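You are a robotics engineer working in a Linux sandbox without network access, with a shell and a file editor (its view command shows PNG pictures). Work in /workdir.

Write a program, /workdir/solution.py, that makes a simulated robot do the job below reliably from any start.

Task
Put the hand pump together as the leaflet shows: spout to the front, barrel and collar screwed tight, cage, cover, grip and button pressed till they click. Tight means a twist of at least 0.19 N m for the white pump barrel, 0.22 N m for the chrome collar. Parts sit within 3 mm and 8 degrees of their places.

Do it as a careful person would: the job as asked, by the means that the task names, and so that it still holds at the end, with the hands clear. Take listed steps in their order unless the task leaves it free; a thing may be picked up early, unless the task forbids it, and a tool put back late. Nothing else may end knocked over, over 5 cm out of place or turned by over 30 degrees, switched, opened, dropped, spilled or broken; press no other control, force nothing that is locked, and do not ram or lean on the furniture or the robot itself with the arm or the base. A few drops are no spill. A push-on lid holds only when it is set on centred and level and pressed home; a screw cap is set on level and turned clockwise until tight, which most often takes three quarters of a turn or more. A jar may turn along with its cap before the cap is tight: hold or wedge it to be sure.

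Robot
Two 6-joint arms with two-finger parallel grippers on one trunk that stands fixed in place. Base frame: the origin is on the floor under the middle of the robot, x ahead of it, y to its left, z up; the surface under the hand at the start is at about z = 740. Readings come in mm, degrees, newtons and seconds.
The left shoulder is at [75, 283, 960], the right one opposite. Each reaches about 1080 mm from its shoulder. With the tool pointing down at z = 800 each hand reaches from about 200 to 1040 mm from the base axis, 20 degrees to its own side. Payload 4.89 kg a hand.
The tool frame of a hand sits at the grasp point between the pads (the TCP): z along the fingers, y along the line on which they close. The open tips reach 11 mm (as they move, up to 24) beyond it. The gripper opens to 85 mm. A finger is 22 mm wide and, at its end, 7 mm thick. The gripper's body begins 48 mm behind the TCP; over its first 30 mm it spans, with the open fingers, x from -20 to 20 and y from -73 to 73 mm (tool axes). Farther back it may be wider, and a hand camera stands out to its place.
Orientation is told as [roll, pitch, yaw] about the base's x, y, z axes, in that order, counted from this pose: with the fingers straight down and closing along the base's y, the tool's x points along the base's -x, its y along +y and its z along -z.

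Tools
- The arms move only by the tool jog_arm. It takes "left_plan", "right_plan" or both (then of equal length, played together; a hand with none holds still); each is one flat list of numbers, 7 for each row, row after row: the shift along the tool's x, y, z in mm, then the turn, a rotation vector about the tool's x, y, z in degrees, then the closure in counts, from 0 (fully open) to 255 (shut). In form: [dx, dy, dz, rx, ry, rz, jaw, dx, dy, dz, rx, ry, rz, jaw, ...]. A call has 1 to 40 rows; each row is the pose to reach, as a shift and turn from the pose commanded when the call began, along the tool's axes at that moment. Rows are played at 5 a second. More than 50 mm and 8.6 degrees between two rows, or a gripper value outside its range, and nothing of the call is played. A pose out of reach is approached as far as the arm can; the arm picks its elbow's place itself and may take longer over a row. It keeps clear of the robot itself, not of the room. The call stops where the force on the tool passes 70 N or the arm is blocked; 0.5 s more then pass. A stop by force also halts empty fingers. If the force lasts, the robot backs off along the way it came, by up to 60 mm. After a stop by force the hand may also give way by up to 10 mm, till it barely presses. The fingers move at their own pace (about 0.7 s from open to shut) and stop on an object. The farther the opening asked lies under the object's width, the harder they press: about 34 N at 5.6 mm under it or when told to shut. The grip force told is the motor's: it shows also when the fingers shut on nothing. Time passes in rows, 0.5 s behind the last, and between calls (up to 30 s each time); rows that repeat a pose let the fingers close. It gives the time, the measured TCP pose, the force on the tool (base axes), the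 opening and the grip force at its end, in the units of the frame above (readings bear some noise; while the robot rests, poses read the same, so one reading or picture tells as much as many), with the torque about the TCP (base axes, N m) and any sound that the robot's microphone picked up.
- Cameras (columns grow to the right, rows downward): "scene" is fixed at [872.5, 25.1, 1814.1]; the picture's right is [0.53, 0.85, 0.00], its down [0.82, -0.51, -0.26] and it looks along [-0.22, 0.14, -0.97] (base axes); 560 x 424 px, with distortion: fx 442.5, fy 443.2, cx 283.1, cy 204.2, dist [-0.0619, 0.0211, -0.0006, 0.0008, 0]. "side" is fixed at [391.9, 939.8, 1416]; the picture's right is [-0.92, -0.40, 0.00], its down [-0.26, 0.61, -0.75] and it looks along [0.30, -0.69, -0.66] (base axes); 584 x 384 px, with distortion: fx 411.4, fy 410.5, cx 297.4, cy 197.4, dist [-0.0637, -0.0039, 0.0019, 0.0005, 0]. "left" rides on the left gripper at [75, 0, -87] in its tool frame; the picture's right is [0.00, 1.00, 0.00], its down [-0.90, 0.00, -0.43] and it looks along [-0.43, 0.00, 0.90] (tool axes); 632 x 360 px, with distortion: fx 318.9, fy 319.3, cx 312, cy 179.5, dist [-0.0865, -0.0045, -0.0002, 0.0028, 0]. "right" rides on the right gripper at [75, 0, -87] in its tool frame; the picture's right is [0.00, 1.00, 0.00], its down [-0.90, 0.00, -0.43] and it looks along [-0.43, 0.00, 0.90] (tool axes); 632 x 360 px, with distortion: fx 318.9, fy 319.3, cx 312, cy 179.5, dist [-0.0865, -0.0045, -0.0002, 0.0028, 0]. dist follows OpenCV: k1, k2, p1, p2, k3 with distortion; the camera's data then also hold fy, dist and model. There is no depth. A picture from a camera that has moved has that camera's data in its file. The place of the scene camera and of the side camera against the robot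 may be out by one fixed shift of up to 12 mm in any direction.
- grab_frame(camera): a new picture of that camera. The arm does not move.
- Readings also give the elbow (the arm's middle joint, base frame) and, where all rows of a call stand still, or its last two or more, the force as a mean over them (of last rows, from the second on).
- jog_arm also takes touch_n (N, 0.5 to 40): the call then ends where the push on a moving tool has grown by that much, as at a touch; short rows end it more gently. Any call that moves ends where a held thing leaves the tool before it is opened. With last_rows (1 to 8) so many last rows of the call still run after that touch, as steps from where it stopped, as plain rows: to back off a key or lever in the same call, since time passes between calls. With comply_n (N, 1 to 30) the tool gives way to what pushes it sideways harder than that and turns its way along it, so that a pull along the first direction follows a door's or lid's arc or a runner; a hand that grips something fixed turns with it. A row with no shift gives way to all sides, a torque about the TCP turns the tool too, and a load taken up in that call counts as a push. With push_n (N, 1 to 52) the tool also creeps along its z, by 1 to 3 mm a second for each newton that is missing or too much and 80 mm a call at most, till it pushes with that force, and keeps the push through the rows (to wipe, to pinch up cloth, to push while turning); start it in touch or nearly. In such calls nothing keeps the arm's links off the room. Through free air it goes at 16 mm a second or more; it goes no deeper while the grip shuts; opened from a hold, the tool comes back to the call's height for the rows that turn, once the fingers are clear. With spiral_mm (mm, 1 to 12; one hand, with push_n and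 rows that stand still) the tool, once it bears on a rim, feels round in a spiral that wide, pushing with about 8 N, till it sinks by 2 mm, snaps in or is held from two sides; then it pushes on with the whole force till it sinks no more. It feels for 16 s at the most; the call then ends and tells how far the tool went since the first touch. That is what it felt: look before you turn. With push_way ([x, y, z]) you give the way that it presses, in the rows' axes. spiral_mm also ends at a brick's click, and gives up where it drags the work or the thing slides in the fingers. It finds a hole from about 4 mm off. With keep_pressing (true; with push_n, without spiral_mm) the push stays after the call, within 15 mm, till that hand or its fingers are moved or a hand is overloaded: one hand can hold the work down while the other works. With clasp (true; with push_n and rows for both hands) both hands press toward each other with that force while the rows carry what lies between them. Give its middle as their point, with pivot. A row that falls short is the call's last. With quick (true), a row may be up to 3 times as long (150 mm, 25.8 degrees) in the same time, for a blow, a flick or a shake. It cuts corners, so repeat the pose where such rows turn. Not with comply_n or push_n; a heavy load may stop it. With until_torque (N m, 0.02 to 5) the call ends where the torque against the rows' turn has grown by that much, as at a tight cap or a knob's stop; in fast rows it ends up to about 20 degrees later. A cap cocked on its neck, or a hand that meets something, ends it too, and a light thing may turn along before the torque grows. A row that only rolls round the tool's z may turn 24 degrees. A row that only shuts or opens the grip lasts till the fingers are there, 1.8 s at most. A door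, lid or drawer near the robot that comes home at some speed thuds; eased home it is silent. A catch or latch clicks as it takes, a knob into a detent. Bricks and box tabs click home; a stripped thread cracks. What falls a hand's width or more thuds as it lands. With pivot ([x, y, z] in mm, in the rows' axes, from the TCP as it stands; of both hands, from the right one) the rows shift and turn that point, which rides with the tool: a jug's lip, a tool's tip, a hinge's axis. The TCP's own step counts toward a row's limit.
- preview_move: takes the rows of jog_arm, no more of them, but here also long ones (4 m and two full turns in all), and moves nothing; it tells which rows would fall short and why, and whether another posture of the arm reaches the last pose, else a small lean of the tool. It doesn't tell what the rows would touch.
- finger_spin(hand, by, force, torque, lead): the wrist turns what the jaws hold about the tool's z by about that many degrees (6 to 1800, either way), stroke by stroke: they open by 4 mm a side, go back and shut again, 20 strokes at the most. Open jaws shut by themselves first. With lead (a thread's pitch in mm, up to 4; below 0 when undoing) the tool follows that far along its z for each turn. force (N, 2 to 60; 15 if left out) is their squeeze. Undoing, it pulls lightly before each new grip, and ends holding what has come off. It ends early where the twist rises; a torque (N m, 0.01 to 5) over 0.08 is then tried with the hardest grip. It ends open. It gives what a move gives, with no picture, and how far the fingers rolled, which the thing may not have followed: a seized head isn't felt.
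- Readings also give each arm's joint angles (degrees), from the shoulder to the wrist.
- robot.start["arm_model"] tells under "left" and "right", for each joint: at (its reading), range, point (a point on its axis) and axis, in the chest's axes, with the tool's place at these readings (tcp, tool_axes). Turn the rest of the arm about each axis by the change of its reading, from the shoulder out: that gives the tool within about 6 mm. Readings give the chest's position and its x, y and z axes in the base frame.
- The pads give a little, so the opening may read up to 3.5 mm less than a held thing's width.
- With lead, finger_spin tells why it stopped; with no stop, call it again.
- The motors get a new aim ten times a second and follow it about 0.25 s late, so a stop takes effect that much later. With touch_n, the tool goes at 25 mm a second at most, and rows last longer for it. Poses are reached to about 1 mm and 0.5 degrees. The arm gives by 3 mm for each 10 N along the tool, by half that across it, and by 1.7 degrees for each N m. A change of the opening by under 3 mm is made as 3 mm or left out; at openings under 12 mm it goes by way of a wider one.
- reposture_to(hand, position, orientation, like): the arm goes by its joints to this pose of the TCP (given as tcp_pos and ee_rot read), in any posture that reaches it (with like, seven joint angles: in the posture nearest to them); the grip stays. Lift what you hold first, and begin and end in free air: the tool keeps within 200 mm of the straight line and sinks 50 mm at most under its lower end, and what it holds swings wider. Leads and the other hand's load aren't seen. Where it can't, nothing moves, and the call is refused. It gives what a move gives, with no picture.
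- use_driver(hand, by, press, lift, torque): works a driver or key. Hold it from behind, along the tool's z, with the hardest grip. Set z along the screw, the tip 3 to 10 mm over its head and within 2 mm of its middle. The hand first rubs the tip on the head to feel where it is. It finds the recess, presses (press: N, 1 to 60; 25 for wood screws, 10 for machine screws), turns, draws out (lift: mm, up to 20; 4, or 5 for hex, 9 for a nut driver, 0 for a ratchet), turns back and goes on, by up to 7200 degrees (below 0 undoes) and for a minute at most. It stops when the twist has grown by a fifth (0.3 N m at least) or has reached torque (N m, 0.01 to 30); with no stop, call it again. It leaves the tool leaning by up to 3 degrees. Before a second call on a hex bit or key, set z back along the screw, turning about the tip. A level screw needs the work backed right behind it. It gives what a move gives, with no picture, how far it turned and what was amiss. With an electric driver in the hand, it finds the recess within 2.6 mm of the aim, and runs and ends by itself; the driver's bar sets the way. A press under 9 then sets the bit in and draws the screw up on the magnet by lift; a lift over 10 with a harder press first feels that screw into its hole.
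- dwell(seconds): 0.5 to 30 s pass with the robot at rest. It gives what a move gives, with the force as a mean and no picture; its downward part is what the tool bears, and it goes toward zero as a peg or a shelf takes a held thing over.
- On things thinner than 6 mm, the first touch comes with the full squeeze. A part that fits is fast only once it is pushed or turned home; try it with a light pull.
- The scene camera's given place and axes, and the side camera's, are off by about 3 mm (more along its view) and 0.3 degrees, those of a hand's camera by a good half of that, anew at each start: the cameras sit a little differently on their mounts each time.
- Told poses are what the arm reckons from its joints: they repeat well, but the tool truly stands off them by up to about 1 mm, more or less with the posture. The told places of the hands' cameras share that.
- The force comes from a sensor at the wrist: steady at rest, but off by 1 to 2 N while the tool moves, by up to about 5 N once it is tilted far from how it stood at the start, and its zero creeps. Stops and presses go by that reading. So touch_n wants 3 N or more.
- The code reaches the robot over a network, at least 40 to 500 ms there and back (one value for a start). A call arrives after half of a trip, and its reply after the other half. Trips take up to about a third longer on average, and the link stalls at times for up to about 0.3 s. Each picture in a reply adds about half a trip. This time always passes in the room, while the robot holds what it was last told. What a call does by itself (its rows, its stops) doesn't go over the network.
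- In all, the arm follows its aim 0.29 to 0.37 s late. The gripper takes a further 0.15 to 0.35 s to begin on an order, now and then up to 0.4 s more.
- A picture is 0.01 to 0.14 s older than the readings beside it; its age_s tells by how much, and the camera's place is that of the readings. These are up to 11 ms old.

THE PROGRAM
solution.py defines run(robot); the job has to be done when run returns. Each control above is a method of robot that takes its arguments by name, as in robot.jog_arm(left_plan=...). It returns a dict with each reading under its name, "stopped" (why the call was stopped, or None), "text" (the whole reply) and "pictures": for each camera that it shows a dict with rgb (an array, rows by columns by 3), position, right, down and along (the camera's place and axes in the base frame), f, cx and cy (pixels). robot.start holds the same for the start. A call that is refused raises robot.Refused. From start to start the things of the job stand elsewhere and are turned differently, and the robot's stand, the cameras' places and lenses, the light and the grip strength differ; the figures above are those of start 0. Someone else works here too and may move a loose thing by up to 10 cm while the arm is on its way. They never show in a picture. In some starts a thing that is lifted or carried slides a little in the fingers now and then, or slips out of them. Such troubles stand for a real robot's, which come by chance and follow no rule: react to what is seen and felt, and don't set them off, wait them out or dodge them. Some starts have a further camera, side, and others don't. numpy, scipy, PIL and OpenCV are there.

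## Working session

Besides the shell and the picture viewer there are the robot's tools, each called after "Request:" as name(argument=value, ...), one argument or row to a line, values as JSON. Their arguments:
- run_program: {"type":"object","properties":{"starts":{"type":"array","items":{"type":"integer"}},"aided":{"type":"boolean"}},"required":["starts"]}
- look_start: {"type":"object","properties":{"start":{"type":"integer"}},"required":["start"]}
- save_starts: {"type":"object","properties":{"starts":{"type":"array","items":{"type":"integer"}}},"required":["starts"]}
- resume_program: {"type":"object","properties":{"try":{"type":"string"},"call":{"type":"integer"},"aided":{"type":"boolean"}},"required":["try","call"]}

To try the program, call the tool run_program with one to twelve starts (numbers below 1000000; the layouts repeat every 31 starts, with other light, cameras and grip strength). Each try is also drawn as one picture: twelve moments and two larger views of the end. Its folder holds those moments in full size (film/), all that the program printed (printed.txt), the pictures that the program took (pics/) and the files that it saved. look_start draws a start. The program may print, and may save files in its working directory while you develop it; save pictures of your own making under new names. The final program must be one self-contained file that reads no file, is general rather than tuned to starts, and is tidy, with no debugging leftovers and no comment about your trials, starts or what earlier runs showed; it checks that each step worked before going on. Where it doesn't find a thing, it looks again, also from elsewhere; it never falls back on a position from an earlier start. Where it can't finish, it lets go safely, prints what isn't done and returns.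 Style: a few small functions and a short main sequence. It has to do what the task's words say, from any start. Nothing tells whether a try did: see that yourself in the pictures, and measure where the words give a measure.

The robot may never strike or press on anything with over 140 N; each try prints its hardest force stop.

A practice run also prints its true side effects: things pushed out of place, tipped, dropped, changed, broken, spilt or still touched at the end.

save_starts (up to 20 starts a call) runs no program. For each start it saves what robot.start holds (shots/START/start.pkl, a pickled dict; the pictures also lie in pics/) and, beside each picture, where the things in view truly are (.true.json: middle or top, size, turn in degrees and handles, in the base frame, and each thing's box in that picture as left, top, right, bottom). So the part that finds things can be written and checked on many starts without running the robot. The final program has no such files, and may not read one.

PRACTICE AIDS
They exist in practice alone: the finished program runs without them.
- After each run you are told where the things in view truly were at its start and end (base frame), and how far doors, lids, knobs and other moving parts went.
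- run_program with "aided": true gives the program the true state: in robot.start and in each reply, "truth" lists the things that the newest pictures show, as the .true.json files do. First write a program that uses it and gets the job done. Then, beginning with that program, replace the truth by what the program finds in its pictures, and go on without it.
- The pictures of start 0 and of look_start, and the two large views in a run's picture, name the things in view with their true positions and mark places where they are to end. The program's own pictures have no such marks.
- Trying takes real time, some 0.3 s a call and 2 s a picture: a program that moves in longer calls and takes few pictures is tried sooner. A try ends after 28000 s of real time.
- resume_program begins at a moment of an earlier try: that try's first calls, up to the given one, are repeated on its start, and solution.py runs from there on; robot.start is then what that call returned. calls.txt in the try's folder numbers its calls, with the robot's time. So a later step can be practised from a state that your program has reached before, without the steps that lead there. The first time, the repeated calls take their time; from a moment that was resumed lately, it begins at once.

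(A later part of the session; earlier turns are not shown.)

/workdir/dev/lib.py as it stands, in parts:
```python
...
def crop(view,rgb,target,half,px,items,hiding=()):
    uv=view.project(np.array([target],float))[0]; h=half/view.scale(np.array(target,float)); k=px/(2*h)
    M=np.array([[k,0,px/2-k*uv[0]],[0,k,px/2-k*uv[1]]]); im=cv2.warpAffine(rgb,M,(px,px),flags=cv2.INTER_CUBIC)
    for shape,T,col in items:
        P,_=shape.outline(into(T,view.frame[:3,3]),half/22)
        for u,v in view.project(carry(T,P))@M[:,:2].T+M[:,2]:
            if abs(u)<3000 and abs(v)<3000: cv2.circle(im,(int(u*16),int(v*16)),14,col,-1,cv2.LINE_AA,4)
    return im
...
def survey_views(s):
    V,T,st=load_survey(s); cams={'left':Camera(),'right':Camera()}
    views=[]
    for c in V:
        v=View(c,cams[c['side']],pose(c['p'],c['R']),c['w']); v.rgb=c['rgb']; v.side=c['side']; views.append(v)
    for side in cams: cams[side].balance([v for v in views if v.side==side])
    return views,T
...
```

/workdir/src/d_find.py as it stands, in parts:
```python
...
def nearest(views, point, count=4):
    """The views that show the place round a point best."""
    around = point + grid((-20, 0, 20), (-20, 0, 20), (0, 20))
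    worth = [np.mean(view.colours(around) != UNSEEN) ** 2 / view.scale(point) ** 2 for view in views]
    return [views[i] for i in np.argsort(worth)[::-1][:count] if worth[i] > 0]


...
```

```bash
cd /workdir; cat src/c_vision.py src/d_find.py
```

```text
# ---------------------------------------------------------------- pictures

CAMERA = pose([75, 0, -87], np.array([[0, 1, 0], [-0.9027, 0, -0.4303], [-0.4303, 0, 0.9027]]).T)


def sample(image, uv, how=cv2.INTER_LINEAR, outside=0):
    flat = np.ascontiguousarray(uv, np.float32).reshape(-1, 2)
    rows = np.resize(flat, (len(flat) // 1024 + 1, 1024, 2))
    out = cv2.remap(image, rows, None, how, borderMode=cv2.BORDER_CONSTANT, borderValue=outside)
    return out.reshape((-1,) + image.shape[2:])[:len(flat)].reshape(uv.shape[:-1] + image.shape[2:])


class Camera:
    """A hand camera: its place on the tool, and the hue in which it shows the board."""

    def __init__(self):
        self.mount, self.tint = CAMERA, np.zeros(2)

    def balance(self, views):
        hues = np.vstack([view.hue[::4, ::4][view.free[::4, ::4]] for view in views])
        self.tint = np.median(hues[hues[:, 0] - hues[:, 1] > 0.55], 0) - HUES[WOOD]
        for spread in (0.15, 0.08):
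            near = hues[norm(hues - self.tint) < spread]
            self.tint = np.median(near, 0) if len(near) > 500 else self.tint
        for view in views:
            view.label()


class View:
    """A picture of a hand camera, with the pose of the tool and the fingers' opening."""

    def __init__(self, picture, camera, tool, width):
        self.camera, self.tool, self.fingers = camera, tool, fingers(width)
        self.focal, self.centre = np.array([picture["f"], picture["fy"]]), np.array([picture["cx"], picture["cy"]])
        self.lens = picture["dist"]
        rgb = cv2.GaussianBlur(picture["rgb"].astype(np.float32), (0, 0), 0.7)
        self.tones, logs = np.sqrt(rgb / 255 + 0.01), np.log(rgb + 4)
        self.hue, self.light = logs[..., ::2] - logs[..., 1:2], logs[..., 1].copy()
        self.free = ~self.cover(self.fingers, tool, 2)
        self.label()

    @property
    def frame(self):
        return self.tool @ self.camera.mount

    def label(self):
        self.labels = np.argmin([norm(self.hue - self.camera.tint - hue) for hue in HUES], 0).astype(np.uint8)
        self.seen = np.where(self.free, self.labels, UNSEEN).astype(np.uint8)

    def bend(self, xy):
        k1, k2, p1, p2 = self.lens[:4]
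        x, y = xy[..., 0], xy[..., 1]
        r2 = np.minimum(x * x + y * y, 2.5)
        s = 1 + (k1 + k2 * r2) * r2 + 2 * (p1 * y + p2 * x)
        return np.stack([x * s + p2 * r2, y * s + p1 * r2], -1)

    def project(self, points):
        Q = into(self.frame, points)
        return self.bend(Q[..., :2] / np.maximum(Q[..., 2:], 1)) * self.focal + self.centre

    def meet(self, uv, height):
        """Where the sight lines through some pixels meet a level plane."""
        xy = bent = (np.asarray(uv, float) - self.centre) / self.focal
        for _ in range(8):
            xy = xy + bent - self.bend(xy)
        way, eye = np.c_[xy, np.ones(len(xy))] @ self.frame[:3, :3].T, self.frame[:3, 3]
        return eye + way * (height - eye[2]) / np.minimum(way[:, 2:], -1e-3)

    def cover(self, shape, T, grow):
        """The pixels that a shape takes up."""
        mask = np.zeros(self.light.shape, np.uint8)
        for body in shape.bodies:
            ends, t = carry(T, body.corners), np.linspace(0, 1, 6)[:, None, None, None]
            points = (ends[:, None] * t + ends[None] * (1 - t)).reshape(-1, 3)
            points = points[into(self.frame, points)[:, 2] > 15]
            if len(points):
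                cv2.fillConvexPoly(mask, cv2.convexHull(self.project(points).round().clip(-2e3, 2e3).astype(np.int32)), 1)
        return cv2.dilate(mask, np.ones((2 * grow + 1, 2 * grow + 1))) > 0

    def colours(self, points):
        return sample(self.seen, self.project(points), cv2.INTER_NEAREST, UNSEEN)

    def scale(self, point):
        """Millimetres to a pixel at a point."""
        return norm(point - self.frame[:3, 3]) / self.focal[0]

    def edges(self, shape, T, reach, hiding):
        """Looks across the shape's outline for edges: points, normals, offsets (pixels) and strengths."""
        eye, middle = self.frame[:3, 3], carry(T, shape.middle)
        P, along = shape.outline(into(T, eye), max(2.2 * self.scale(middle), shape.radius / 25))
        P, along = carry(T, P), along @ T[:3, :3].T
        uv = self.project(P)
        shows = np.all((uv > reach + 2) & (uv < np.array(self.light.shape[::-1]) - reach - 3), 1)
        for other, where in hiding:
            shows &= ~other.blocks(into(where, P), into(where, eye))
        if not self.clear(uv[shows]):
            shows &= ~self.fingers.blocks(into(self.tool, P), into(self.tool, eye), -0.5)
        P, uv = P[shows], uv[shows]
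        normal = unit(self.project(P + 0.1 * along[shows]) - uv)[:, ::-1] * [1, -1]
        steps = np.arange(-reach - 1, reach + 1.01, 0.5)
        tones = sample(self.tones, uv[:, None] + steps[:, None] * normal[:, None])
        rise = norm(tones[:, 2:] - tones[:, :-2])
        peaks = rise[:, 1:-1] * (rise[:, 1:-1] >= np.maximum(rise[:, 2:], rise[:, :-2]))
        k = np.argmax(np.sqrt(peaks) * np.exp(-0.7 * (steps[2:-2] / reach) ** 2), 1)
        before, at, after = (rise[np.arange(len(k)), k + i] for i in range(3))
        offset = steps[k + 2] + (0.25 * (after - before) / np.maximum(2 * at - before - after, 1e-6)).clip(-0.5, 0.5)
        strength = peaks[np.arange(len(k)), k] ** 2
        return P, normal, offset, strength / (strength + 0.02 ** 2)

    def clear(self, uv):
        return not len(uv) or self.free[uv[:, 1].astype(int), uv[:, 0].astype(int)].all()

    def sensitivity(self, P, normal):
        """Pixels along the normal for each millimetre that the points shift."""
        uv = self.project(P)
        return np.stack([np.sum((self.project(P + 0.1 * axis) - uv) * normal, 1) for axis in np.eye(3)], 1) * 10


def nudge(T, step, pivot):
    """A pose after a small shift (mm) and turn (degrees) about a pivot."""
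    R = turn(step[3:])
    return pose(pivot + step[:3] - R @ pivot, R) @ T


def edge_equations(view, shape, T, reach, hiding=()):
    """Weighted rows that tie a shift and turn of the shape to the edges in a view."""
    P, normal, offset, strength = view.edges(shape, T, reach, hiding)
    J = view.sensitivity(P, normal)
    weight = 0.5 * np.sqrt(strength / (1 + (2.5 * offset / reach) ** 2))
    return P, J * weight[:, None], offset * weight


def fit(shape, T, views, spread, reaches=(5, 4, 3, 2, 2), axes=np.eye(3), hiding=()):
    """Moves a shape onto the pictures' edges; spread is how far it may shift and turn along the axes."""
    prior = np.kron(np.eye(2), axes.T) / np.array(spread, float)[:, None]
    moved = np.zeros(6)
    for reach in reaches:
        pivot, rows, wanted = carry(T, shape.middle), [prior], [-prior @ moved]
        for view in views:
            P, J, offset = edge_equations(view, shape, T, reach, hiding)
            rows.append(np.c_[J, np.radians(np.cross(P - pivot, J))])
            wanted.append(offset)
        step = np.linalg.lstsq(np.vstack(rows), np.concatenate(wanted), rcond=None)[0]
        T, moved = nudge(T, step, pivot), moved + step
    return T


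def edge_support(shape, T, views, hiding=()):
    """The share of the outline that lies on edges of the pictures."""
    found = [view.edges(shape, T, 2, hiding)[2:] for view in views]
    hits = np.concatenate([strength * np.exp(-(offset / 1.2) ** 2) for offset, strength in found] + [np.zeros(10)])
    return hits.mean()


# ---------------------------------------------------------------- finding things

CELL = 2.0
AREA = np.stack(np.meshgrid(np.arange(480, 1200, CELL), np.arange(-420, 820, CELL), indexing="ij"), -1)


def share(views, points, colours):
    """The share of the views that show one of the colours at each point, and how many show the point."""
    labels = np.array([view.colours(points) for view in views])
    seen = np.sum(labels != UNSEEN, 0)
    return np.sum(np.isin(labels, colours), 0) / np.maximum(seen, 1), seen


def level(xy, z):
    return np.concatenate([xy, np.broadcast_to(z, xy.shape[:-1])[..., None]], -1)


def patches(mask, least):
    """The cells of each connected patch of a map, largest first."""
    count, index = cv2.connectedComponents(mask.astype(np.uint8))
    sizes = np.bincount(index.ravel())
    return [index == i for i in np.argsort(-sizes) if i and sizes[i] * CELL ** 2 >= least]


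def opened(mask, cells):
    return cv2.morphologyEx(mask.astype(np.uint8), cv2.MORPH_OPEN, np.ones((cells, cells))) > 0


def rectangle(cells):
    """The pose (on the table) and half sizes of the rectangle round some cells of the map."""
    middle, size, yaw = cv2.minAreaRect(AREA[cells].astype(np.float32))
    quarters = round(yaw / 90)
    return pose([*middle, TABLE], about("z", yaw - 90 * quarters)), np.roll(size, quarters) / 2


def find_boards(views):
    """The pose of the draining board, and the rectangles of the other boards."""
    teal = share(views, level(AREA, TABLE + 8), [BOARD_COLOUR])[0] > 0.6
    boards = sorted(map(rectangle, patches(opened(teal, 4), 6000)), key=lambda r: abs(r[0][1, 3]) - 2 * r[1].min())
    if not boards or boards[0][1].min() < 100:
        raise Trouble("the draining board is not in sight")
    return fit(BOARD, boards[0][0], views, (20, 20, 0.01, 0.01, 0.01, 5), (6, 4, 3, 2)), boards[1:]


def find_table(views):
    """The rectangle of the wooden table top."""
    points, votes, seen = level(AREA, TABLE), 0, 0
    for view in views:
        uv = view.project(points)
        labels = sample(view.seen, uv, cv2.INTER_NEAREST, UNSEEN)
        wooden = (labels == WOOD) & (sample(view.hue, uv)[..., 0] - view.camera.tint[0] > 0.41)
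        votes, seen = votes + (wooden | (labels == BOARD_COLOUR)), seen + (labels != UNSEEN)
    top = cv2.morphologyEx(opened(votes > 0.6 * seen, 3).astype(np.uint8), cv2.MORPH_CLOSE, np.ones((3, 3)))
    return rectangle(patches(opened(top, 9), 1e4)[0])


def best_match(poses, inside, outside, views, colour):
    """How well each pose has the colour on its inside points and not on its outside points."""
    on, seen = share(views, carry(poses, np.vstack([inside, outside])), [colour])
    on, seen, n = on ** 2, seen > 0, len(inside)
    return on[:, :n].sum(1) / (seen[:, :n].sum(1) + 0.05 * n) - on[:, n:].sum(1) / (seen[:, n:].sum(1) + 1)


def find_leaflet(views):
    face = [(0.7 * z, y, z) for y in np.linspace(-205, 205, 9) for z in (8, 25, 60, 110)]
    front = [(x, y, 0) for y in np.linspace(-205, 205, 12) for x in (-4, -12)]
    sides = [(x, y, 0) for x in (4, 20) for y in (215, 225)] + [(x, -y, 0) for x in (10, 40, 80) for y in (215, 225, 250)]
    T = pose([870, 420, TABLE])
    for span, yaws in (((160, 260), range(-6, 7, 3)), ((12, 40), range(-4, 5, 2)), ((4, 8), (-1, 0, 1))):
        options = grid(np.linspace(-1, 1, 33) * span[0], np.linspace(-1, 1, 17) * span[1], yaws)
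        poses = T @ pose(options * [1, 1, 0], about("z", options[:, 2]))
        T = poses[np.argmax(best_match(poses, face, front + sides, views, GREY))]
    return T


def spots(views, colour, allowed):
    """Middles and areas of the patches of a colour that the views agree on, at the heights of the parts."""
    found = []
    for height in (4, 12, 20, 30, 42):
        on = np.zeros(allowed.shape)
        on[allowed] = share(views, level(AREA[allowed], TABLE + height), [colour])[0]
        found += [(AREA[cells].mean(0), cells.sum() * CELL ** 2) for cells in patches(opened(on > 0.7, 2), 40)]
    kept = []
    for middle, area in sorted(found, key=lambda spot: -spot[1]):
        if all(norm(middle - other) > 12 for other, _ in kept):
            kept.append((middle, area))
    return kept


def find_base(views, allowed):
    candidates = []
    top = [(r * np.cos(a), r * np.sin(a), z) for r, z in ((12, 60), (17, 50)) for a in range(6)]
    block = [(r * np.cos(a), r * np.sin(a), 20) for r in (27, 36) for a in range(6)]
    for middle, area in spots(views, GREY, allowed):
        if area > 500:
            poses = pose(level(middle + grid(*[range(-12, 13, 2)] * 2), TABLE))
            start = poses[np.argmax(best_match(poses, top, block, views, GREY))]
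            near = nearest(views, start[:3, 3])
            for yaw in (-5, 0, 5):
                T = fit(BASE, start @ pose([0, 0, 0], about("z", yaw)), near, (10, 10, 0.01, 0.01, 0.01, 10), (6, 4, 3, 2))
                candidates.append((edge_support(BLOCK, T, near) + edge_support(NECK, T, near), T))
    score, T = max(candidates, key=lambda c: c[0], default=(0, None))
    if score < 0.6:
        raise Trouble("the pump's base is not in sight")
    return T


def nearest(views, point, count=4):
    """The views that show the place round a point best."""
    around = point + grid((-20, 0, 20), (-20, 0, 20), (0, 20))
    worth = [np.mean(view.colours(around) != UNSEEN) ** 2 / view.scale(point) ** 2 for view in views]
    return [views[i] for i in np.argsort(worth)[::-1][:count] if worth[i] > 0]


def probes(shape, up):
    """Points of a shape that show from above, and points just beside it."""
    points, normals = shape.skin
    inside = points[(normals @ up > 0.6) & ~shape.blocks(points, 1e4 * up)]
    outside = (points + 4 * normals)[(abs(normals @ up) < 0.5) & (points @ up > np.percentile(inside @ up, 10) - 5)]
    return inside[:40], outside[~shape.blocks(outside - 200 * up, 1e4 * up, -2)][:40]


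def attitudes(part):
    """The ways in which a part can rest on a level top, as stacks of rotations that differ in yaw only."""
    yaws = about("z", np.arange(0, 360, 15.0))
    if part is SPOUT:
        return [yaws, yaws @ about("x", 180.0)]
    if part in (BALL, GASKET, SEAL):
        return [yaws[:1]]
    lying = {BARREL: (99.0, 80.0), PLUNGER: (94.7,)}.get(part, (90.0,))
    standing = [yaws[:1]] + [yaws[:1] @ about("x", 180.0)] * (part is not BUTTON)
    return standing + [yaws[::2] @ about("y", tilt) for tilt in lying]


def foot_drop(shape, R):
    """How far the lowest point of a turned shape lies under its origin."""
    return -np.min(shape.corners @ R[2])


def likeness(part, T, views):
    """How much a part at a pose looks like what the views show there."""
    inside, outside = probes(part.coloured, T[2, :3])
    shades = []
    for view in views:
        points, around = carry(T, inside), level(T[:2, 3] + unit(grid((-1, 1), (-1, 0, 1))) * (part.shape.radius + 22), TABLE + 4)
        around = np.vstack([around + [x, y, 0] for x, y in grid((-8, 0, 8), (-8, 0, 8))])
        on, ground = view.colours(points) == part.colour, view.colours(around)
        if on.sum() > 3 and np.sum(ground <= WOOD) > 3:
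            light = sample(view.light, view.project(around)) + 0.27 * (ground == WOOD)
            shades.append(np.median(sample(view.light, view.project(points[on]))) - np.median(light[ground <= WOOD]))
    shade = np.median(shades) if shades else np.mean(part.shade)
    amiss = max(part.shade[0] - shade, shade - part.shade[1], 0)
    filled = best_match(T[None], inside, outside, views, part.colour)[0]
    LOG[:] = edge_support(part.shape, T, views), filled, shade
    return LOG[0] + 0.5 * filled - amiss


LOG = [0, 0, 0]


def guesses(part, middle, views, ground):
    """Rough poses of a part that fit the patch of its colour round a point, best first."""
    shape, found = part.coloured, []
    offsets = grid(*[np.linspace(-1, 1, 7) * (0.35 * shape.radius + 2)] * 2)
    for rotations in attitudes(part):
        inside, outside = probes(shape, rotations[0, 2])
        places = np.vstack([level(middle + offsets, ground(middle) + lift + foot_drop(part.shape, rotations[0])) for lift in (0, 6)])
        poses = pose(places - (rotations @ shape.middle * [1, 1, 0])[:, None], rotations[:, None])
        scores = best_match(poses.reshape(-1, 4, 4), inside, outside, views, part.colour).reshape(len(rotations), -1)
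        found += [(row.max(), options[row.argmax()]) for row, options in zip(scores, poses)]
    found.sort(key=lambda guess: -guess[0])
    return [(score, T) for score, T in found[:5] if score > max(found[0][0] - 0.15, 0.3)]


def candidates(parts, views, allowed, ground):
    """Scored poses of the parts, wherever the views show a patch of their colour."""
    found = []
    for colour in {part.colour for part in parts}:
        for middle, area in spots(views, colour, allowed):
            near = nearest(views, level(middle, TABLE + 10))
            for part in [part for part in parts if part.colour == colour]:
                for _, T in guesses(part, middle, near, ground):
                    T = fit(part.shape, T, near, (4, 4, 3, 8, 8, 10))
                    found.append((likeness(part, T, near), part, T, list(LOG)))
    return sorted(found, key=lambda candidate: -candidate[0])


def overlap(part, T, other, U):
    return other.shape.distance(into(U, carry(T, part.shape.skin[0]))).min() < -1


def assign(found):
    """Gives each part its best pose that no better candidate has taken."""
    chosen = {}
    for score, part, T, log in found:
        if score > 0.4 and part not in chosen and not any(overlap(part, T, other, U[0]) for other, U in chosen.items()):
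            chosen[part] = T, score, log
    return chosen
```

```bash
cd /workdir; cat dev/ev_survey.py dev/data.py dev/lib.py dev/par.sh; grep -v '^#' /tmp/o0 /tmp/o1 | cut -c1-200 | head -60
```

```text
import sys; sys.path[:0]=['/workdir/dev']
from lib import *
for s in (range(int(sys.argv[1]),31,2) if len(sys.argv)==2 else map(int,sys.argv[2:])):
    t0=time.time(); views,T=survey_views(s)
    board,others=find_boards(views); table,half=find_table(views); leaf=find_leaflet(views)
    for v in views: v.seen[v.cover(LEAFLET,leaf,4)]=UNSEEN
    allowed=np.all(abs(into(table,level(AREA,TABLE))[...,:2])<half+2,-1)
    for o,h in others: allowed&=AREA[...,1]<o[1,3]-h[1]-3
    base=find_base(views,allowed)
    for v in views: v.seen[v.cover(BASE,base,2)]=UNSEEN
    ground=lambda xy: TABLE+8*(BOARD.distance(into(board,level(xy,TABLE+4)))<0)
    F=candidates(PARTS,views,allowed,ground); C=assign(F)
    lt=T.get('leaflet'); lc=carry(leaf,[96.5,0,0]); out=[]
    for p in PARTS:
        t=T[p.name]
        if p not in C: out.append(f'{p.name} MISSING'); continue
        U,sc,log=C[p]; e=carry(U,p.shape.middle)-t['centre']; tilt=angle(U[:3,2],UP)
        rival=max([f[0] for f in F if f[1] is p and norm(f[2][:2,3]-U[:2,3])>60]+[f[0] for f in F if f[1] is not p and overlap(p,U,f[1],f[2])]+[0])
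        print('#',s,p.name,*np.round([*e,tilt-t['tilt'],sc,*log,rival],2))
        if norm(e)>3.5 or (abs(tilt-t['tilt'])>10 and p is not BALL) or rival>sc-.1: out.append(f"{p.name} e{e.round()} tilt {tilt:.0f}/{t['tilt']} sc {sc:.2f}/{rival:.2f}")
    print(s,'leaf',np.r_[lc[:2]-lt['centre'][:2]].round(0),round(2*half[0]),round(time.time()-t0),'s',out)
import pickle, glob, numpy as np
from scipy.spatial.transform import Rotation as Rot
NAMES={'blue valve ball':'ball','black gasket':'gasket','chrome spout':'spout','green outlet valve':'valve','orange plunger':'plunger','grey guide bush':'bush','red rod seal':'seal','yellow ball cage':'cage','white pump barrel':'barrel','chrome valve cover':'cover','chrome collar':'collar','black ribbed grip':'grip','grey grip button':'button','hand pump leaflet':'leaflet','small draining board':'board'}
def survey(s):
    d=pickle.load(open(glob.glob(f'/workdir/runs/01[789]_start{s}/survey.pkl')[0],'rb'))
    T={}
    for L in [d['start']['truth']]+[v['truth'] for v in d['views']]:
        for t in L: T[NAMES.get(t['name'],t['name'])]=t
    return d['views'],T,d['start']
import sys,glob,pickle,time; sys.path[:0]=['/workdir/dev']
exec(''.join(open(f).read() for f in sorted(glob.glob('/workdir/src/[a-y]_*.py'))))
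from PIL import Image
from viz import sheet
from data import survey as load_survey
np.set_printoptions(precision=2,suppress=True,linewidth=170)
def crop(view,rgb,target,half,px,items,hiding=()):
    uv=view.project(np.array([target],float))[0]; h=half/view.scale(np.array(target,float)); k=px/(2*h)
    M=np.array([[k,0,px/2-k*uv[0]],[0,k,px/2-k*uv[1]]]); im=cv2.warpAffine(rgb,M,(px,px),flags=cv2.INTER_CUBIC)
    for shape,T,col in items:
        P,_=shape.outline(into(T,view.frame[:3,3]),half/22)
        for u,v in view.project(carry(T,P))@M[:,:2].T+M[:,2]:
            if abs(u)<3000 and abs(v)<3000: cv2.circle(im,(int(u*16),int(v*16)),14,col,-1,cv2.LINE_AA,4)
    return im
def told_tool(c): return pose(c['position'],np.c_[c['right'],c['down'],c['along']])@np.linalg.inv(CAMERA)
def survey_views(s):
    V,T,st=load_survey(s); cams={'left':Camera(),'right':Camera()}
    views=[]
    for c in V:
        v=View(c,cams[c['side']],pose(c['p'],c['R']),c['w']); v.rgb=c['rgb']; v.side=c['side']; views.append(v)
    for side in cams: cams[side].balance([v for v in views if v.side==side])
    return views,T
def yaw_of(T): return np.degrees(np.arctan2(T[1,0],T[0,0]))
#!/bin/bash
export OMP_NUM_THREADS=1 OPENBLAS_NUM_THREADS=1
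python3 "$@" 0 > /tmp/o0 2>&1 & python3 "$@" 1 > /tmp/o1 2>&1; wait; cat /tmp/o0 /tmp/o1 > /tmp/o; grep -v '^#' /tmp/o | sort -n -u | cut -c1-330
/tmp/o0:0 leaf [-0.  4.] 450 36 s ['barrel e[ 1.  0. -1.] tilt 81/99 sc 1.06/0.70', 'spout e[ 1. -1. -0.] tilt 0/0 sc 0.98/0.93', 'plunger MISSING', 'valve e[ 2.  2. -2.] tilt 89/0 sc 0.86/0.00', 'cov
/tmp/o0:2 leaf [1. 4.] 452 38 s ['cage e[1. 0. 4.] tilt 179/0 sc 0.86/0.00', 'barrel e[244. 404. -17.] tilt 96/0 sc 0.68/0.75', 'gasket MISSING', 'spout e[-1. -1.  4.] tilt 1/0 sc 0.88/0.73', 'cover e
/tmp/o0:4 leaf [1. 2.] 450 43 s ['barrel e[ 1. -2. -1.] tilt 81/99 sc 0.90/0.78', 'gasket MISSING', 'spout e[ 1. -1. -3.] tilt 1/0 sc 0.91/0.90', 'valve e[ 1. -1.  1.] tilt 178/0 sc 1.01/0.00', 'cover
/tmp/o0:6 leaf [-2.  0.] 450 31 s ['barrel e[-1. -2.  0.] tilt 82/99 sc 0.84/0.76', 'spout e[-0. -2. -1.] tilt 0/0 sc 0.85/0.78', 'plunger e[-5.  8.  0.] tilt 2/0 sc 0.61/0.00', 'cover e[-0. -1.  1.] 
/tmp/o0:8 leaf [-1. -6.] 446 32 s ['ball e[-2. -1. -3.] tilt 0/0 sc 1.04/0.00', 'barrel e[-2. -1. -3.] tilt 82/99 sc 1.04/0.70', 'gasket e[-2. -1. -3.] tilt 1/0 sc 0.96/0.09', 'spout e[-2. -1. -2.] ti
/tmp/o0:10 leaf [0. 4.] 450 46 s ['barrel e[ 1.  0. -1.] tilt 83/99 sc 0.96/0.73', 'gasket MISSING', 'spout e[ 1. -4. -4.] tilt 178/0 sc 0.69/0.92', 'plunger MISSING', 'valve e[ 1. -1.  2.] tilt 176/0
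/tmp/o0:12 leaf [ 2. -1.] 448 46 s ['barrel e[237. 372. -19.] tilt 96/0 sc 0.79/0.79', 'spout e[-0.  0. -1.] tilt 1/0 sc 0.88/0.80', 'plunger e[-3.  4. -0.] tilt 1/0 sc 0.58/0.58', 'seal e[ 1.  1. -2.
/tmp/o0:14 leaf [1. 4.] 450 38 s ['cage e[ 0. -1. -3.] tilt 175/0 sc 0.91/0.00', 'barrel e[-0. -1. -1.] tilt 81/99 sc 0.97/0.77', 'cover e[ 1. -3. -3.] tilt 5/21 sc 0.96/0.78']
/tmp/o0:16 leaf [-1. -5.] 446 52 s ['ball e[-1. -2. -3.] tilt 0/0 sc 1.04/0.15', 'cage e[-1. -2. -3.] tilt 1/0 sc 1.04/0.00', 'barrel e[ 0. -6.  0.] tilt 84/99 sc 0.77/0.72', 'gasket MISSING', 'plunge
/tmp/o0:18 leaf [-0.  2.] 454 45 s ['ball e[-2. -2.  3.] tilt 0/0 sc 0.89/0.00', 'cage e[-0.  1.  4.] tilt 88/0 sc 0.78/0.00', 'barrel e[119. 400. -18.] tilt 96/0 sc 0.62/0.67', 'gasket e[-3. -1.  5.]
/tmp/o0:20 leaf [-2.  0.] 448 42 s ['barrel e[ 307. -127.  -18.] tilt 103/0 sc 0.58/0.66', 'spout e[-0. -1. -3.] tilt 2/0 sc 0.99/0.98', 'plunger MISSING', 'bush e[-3.  0.  1.] tilt 6/27 sc 0.68/0.80'
/tmp/o0:22 leaf [-4.  2.] 454 44 s ['barrel e[213. 399. -11.] tilt 80/0 sc 0.71/0.70', 'gasket MISSING', 'spout e[-1. -1.  4.] tilt 0/0 sc 1.03/0.75', 'plunger e[-8. -2. -0.] tilt 2/0 sc 0.63/0.00', '
/tmp/o0:24 leaf [-3.  1.] 448 45 s ['cage e[-2.  1. -4.] tilt 2/0 sc 0.99/0.00', 'barrel e[-3.  1. -2.] tilt 0/0 sc 0.99/0.67', 'gasket MISSING', 'spout e[-2.  2. -1.] tilt 2/0 sc 0.68/0.77', 'plunger
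/tmp/o0:26 leaf [-2.  3.] 446 35 s ['barrel e[-18. -17.   1.] tilt 101/99 sc 0.61/0.57', 'gasket MISSING', 'spout e[-0.  2.  1.] tilt 2/0 sc 0.76/0.84', 'bush e[-3. -1.  2.] tilt 2/0 sc 1.15/0.72', 's
/tmp/o0:28 leaf [ 1. -3.] 448 29 s ['barrel e[ -5. -11. -11.] tilt 99/0 sc 0.51/0.68', 'bush e[ 1.  1. -3.] tilt 4/23 sc 0.87/0.78', 'cover e[ 0.  0. -1.] tilt 6/0 sc 0.91/0.82', 'button e[ 1.  1. -2.
/tmp/o0:30 leaf [-0.  1.] 448 38 s ['barrel e[ 354. -374.  -19.] tilt 102/0 sc 0.49/0.50', 'gasket MISSING', 'valve e[-1. -0.  2.] tilt 173/0 sc 0.92/0.00', 'cover e[-2.  0.  0.] tilt 2/0 sc 0.82/0.76
/tmp/o1:1 leaf [-3.  3.] 449 35 s ['cage e[ 0.  1. -4.] tilt 4/0 sc 1.00/0.00', 'barrel e[227. 447. -19.] tilt 100/0 sc 0.79/0.75', 'gasket MISSING', 'spout e[-1.  0.  1.] tilt 3/0 sc 0.95/0.86', 'sea
/tmp/o1:3 leaf [-3.  3.] 446 30 s ['barrel e[ 21. -14. -11.] tilt 100/0 sc 0.67/0.72', 'valve e[-1. -2.  2.] tilt 170/0 sc 0.96/0.00', 'cover e[-2. -3.  1.] tilt 4/0 sc 0.96/0.71']
/tmp/o1:5 leaf [-3. -7.] 448 34 s ['barrel e[-1. -1.  5.] tilt 81/99 sc 0.53/0.52', 'gasket MISSING', 'spout e[-1. -6.  0.] tilt 0/0 sc 0.74/0.78', 'bush e[-2. -3. -1.] tilt 3/0 sc 1.07/0.78', 'valve 
/tmp/o1:7 leaf [ 1. -6.] 448 33 s ['barrel e[308. -81. -14.] tilt 101/0 sc 0.60/0.55', 'gasket MISSING', 'spout e[-1. -1. -1.] tilt 2/0 sc 0.80/0.72', 'plunger e[-4.  1.  3.] tilt 2/0 sc 0.67/0.10', '
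/tmp/o1:9 leaf [-3.  0.] 448 47 s ['barrel e[206. 406. -12.] tilt 99/0 sc 0.58/0.71', 'gasket MISSING', 'plunger e[-4.  0. -3.] tilt 96/95 sc 0.79/0.58', 'bush e[-3. -1. -2.] tilt 3/0 sc 1.07/0.81', '
/tmp/o1:11 leaf [-0.  0.] 450 36 s ['cage e[-0. -1.  2.] tilt 93/0 sc 0.76/0.00', 'barrel e[-6.  2.  1.] tilt 84/99 sc 0.70/0.67', 'gasket MISSING', 'spout e[-4. -3. -1.] tilt 1/0 sc 0.61/0.70', 'valv
/tmp/o1:13 leaf [-2.  1.] 448 31 s ['barrel e[ 319. -307.  -14.] tilt 103/0 sc 0.51/0.63', 'gasket MISSING', 'valve e[-2.  3. -0.] tilt 89/0 sc 0.84/0.50', 'cover e[-5.  0. -0.] tilt 85/89 sc 0.82/0.8
/tmp/o1:15 leaf [-1. -0.] 450 39 s ['barrel e[ 3. -6. -0.] tilt 81/99 sc 0.74/0.71', 'spout e[ 1. -1. -5.] tilt 177/0 sc 0.91/0.89', 'plunger e[-1. -3.  3.] tilt 0/0 sc 0.74/0.00', 'bush e[ 1. -3.  1.
/tmp/o1:17 leaf [-3. -1.] 446 38 s ['barrel e[ 0. -0.  1.] tilt 85/99 sc 0.74/0.59', 'spout e[-0. -2. -8.] tilt 179/0 sc 1.02/0.88', 'seal e[-1. -2. -4.] tilt 8/20 sc 0.98/0.00', 'valve e[-1. -1.  1.]
/tmp/o1:19 leaf [4. 5.] 450 36 s ['ball e[ 0. -2.  3.] tilt 0/0 sc 0.95/0.34', 'barrel e[  2.  -4. -18.] tilt 100/0 sc 0.53/0.54', 'spout e[ 2. -2. -5.] tilt 179/0 sc 0.97/0.85', 'plunger e[ 0. -2.  3
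/tmp/o1:21 leaf [-2. -6.] 448 47 s ['ball e[-3. -2.  2.] tilt 0/0 sc 0.96/0.00', 'barrel e[-6.  1.  0.] tilt 82/99 sc 0.67/0.57', 'gasket MISSING', 'spout e[-2. -2. -7.] tilt 180/0 sc 0.94/0.81', 'plu
/tmp/o1:23 leaf [ 1. -6.] 448 34 s ['ball e[ 1. -2. -4.] tilt 0/0 sc 0.94/0.00', 'cage e[ 0. -2. -4.] tilt 1/0 sc 1.09/0.00', 'barrel e[ 267. -177.  -14.] tilt 98/0 sc 0.49/0.61', 'gasket MISSING', 's
/tmp/o1:25 leaf [-5. -2.] 448 26 s ['cage e[-2. -0. -3.] tilt 1/0 sc 1.08/0.00', 'barrel e[ 7. -9. -1.] tilt 102/99 sc 0.62/0.62', 'valve e[-1. -1.  1.] tilt 178/0 sc 0.96/0.00', 'cover e[-0. -0. -5.]
/tmp/o1:27 leaf [ 2. -1.] 446 41 s ['ball e[ 2.  0. -4.] tilt 0/52 sc 0.87/0.00', 'cage e[ 1. -0. -5.] tilt 2/0 sc 0.98/0.00', 'barrel e[-2.  3. -0.] tilt 95/99 sc 0.77/0.73', 'gasket e[2. 5. 1.] tilt
/tmp/o1:29 leaf [ 3. -3.] 450 36 s ['barrel e[-0. -3.  1.] tilt 87/99 sc 0.82/0.79', 'gasket MISSING', 'spout e[129. 183.   6.] tilt 176/0 sc 0.64/0.82', 'plunger e[-2. -0.  3.] tilt 1/0 sc 0.76/0.00'
```

```bash
cd /workdir; cat > /tmp/t.py <<'E'
import sys; sys.path[:0]=['/workdir/dev']
from lib import *
s=int(sys.argv[1]); views,T=survey_views(s)
PAL=np.array([(0,140,140),(150,110,60),(200,200,200),(0,0,255),(0,255,0),(255,255,0),(255,128,0),(255,0,0),(0,0,0)],np.uint8)
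ims=[]
for i in map(int,sys.argv[2:]):
    v=views[i]; ims.append(np.hstack([v.rgb,PAL[v.seen]]))
Image.fromarray(np.vstack(ims)).save('/tmp/a.png')
for k,t in T.items(): print(k,t['centre'],t.get('tilt'))
E
python3 /tmp/t.py 2 0 5 7
```

```text
ball [618.0, 74.0, 748.0] 0
gasket [951.0, -156.0, 746.0] 9
spout [747.0, 398.0, 758.0] 0
valve [815.0, -274.0, 757.0] 0
plunger [924.0, 71.0, 789.0] 0
bush [866.0, 73.0, 748.0] 0
seal [893.0, -41.0, 750.0] 0
cage [671.0, -168.0, 759.0] 0
barrel [656.0, 183.0, 785.0] 0
cover [725.0, -213.0, 759.0] 0
collar [802.0, -87.0, 765.0] 0
grip [741.0, 229.0, 750.0] 0
button [811.0, -166.0, 763.0] 0
board [776.0, -163.0, 750.0] 0
white hose elbow [739.0, 599.0, 769.0] 0
green pressure sensor [804.0, 610.0, 762.0] 0
red outlet valve [679.0, 645.0, 758.0] 0
leaflet [937.0, 336.0, 873.0] 0
```

View /tmp/a.png

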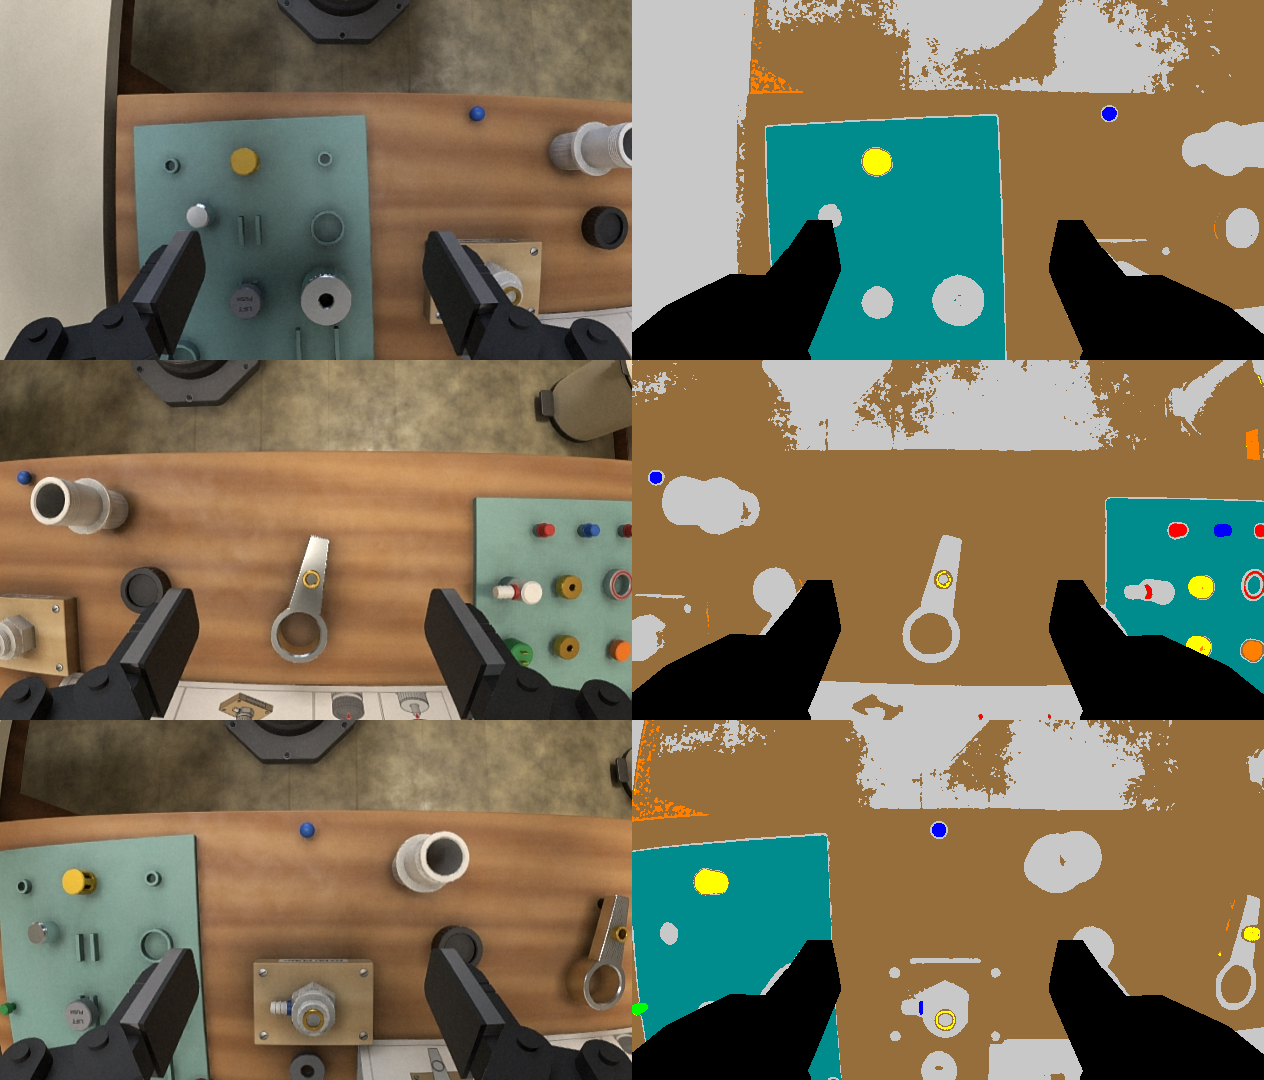

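```bash
cd /workdir; cat > /tmp/t.py <<'E'
import sys; sys.path[:0]=['/workdir/dev']
from lib import *
PAL=np.array([(0,140,140),(150,110,60),(200,200,200),(0,0,255),(0,255,0),(255,255,0),(255,128,0),(255,0,0),(0,0,0)],np.uint8)
rows=[]
for a in sys.argv[1:]:
    s,name=a.split(':'); views,T=survey_views(int(s)); c=np.array(T[name]['centre'],float)
    near=nearest(views,c); row=[]
    for v in near[:3]:
        h=45 if name!='barrel' else 70
        row+= [crop(v,v.rgb,c,h,150,[]),crop(v,PAL[v.seen],c,h,150,[])]
    while len(row)<6: row.append(row[0]*0)
    rows.append(np.hstack(row)); print(a,c,T[name]['tilt'],len(near))
Image.fromarray(np.vstack(rows)).save('/tmp/a.png')
E
python3 /tmp/t.py 2:gasket 4:gasket 1:gasket 0:plunger 10:plunger 0:cover 13:cover 10:spout
```

```text
2:gasket [ 951. -156.  746.] 9 4
4:gasket [873. 120. 758.] 0 4
1:gasket [941. 131. 742.] 0 4
0:plunger [578.  36. 789.] 0 4
10:plunger [ 806. -193.  797.] 0 4
0:cover [ 691. -155.  752.] 89 4
13:cover [ 738. -181.  752.] 89 4
10:spout [642. 398. 758.] 0 4
```

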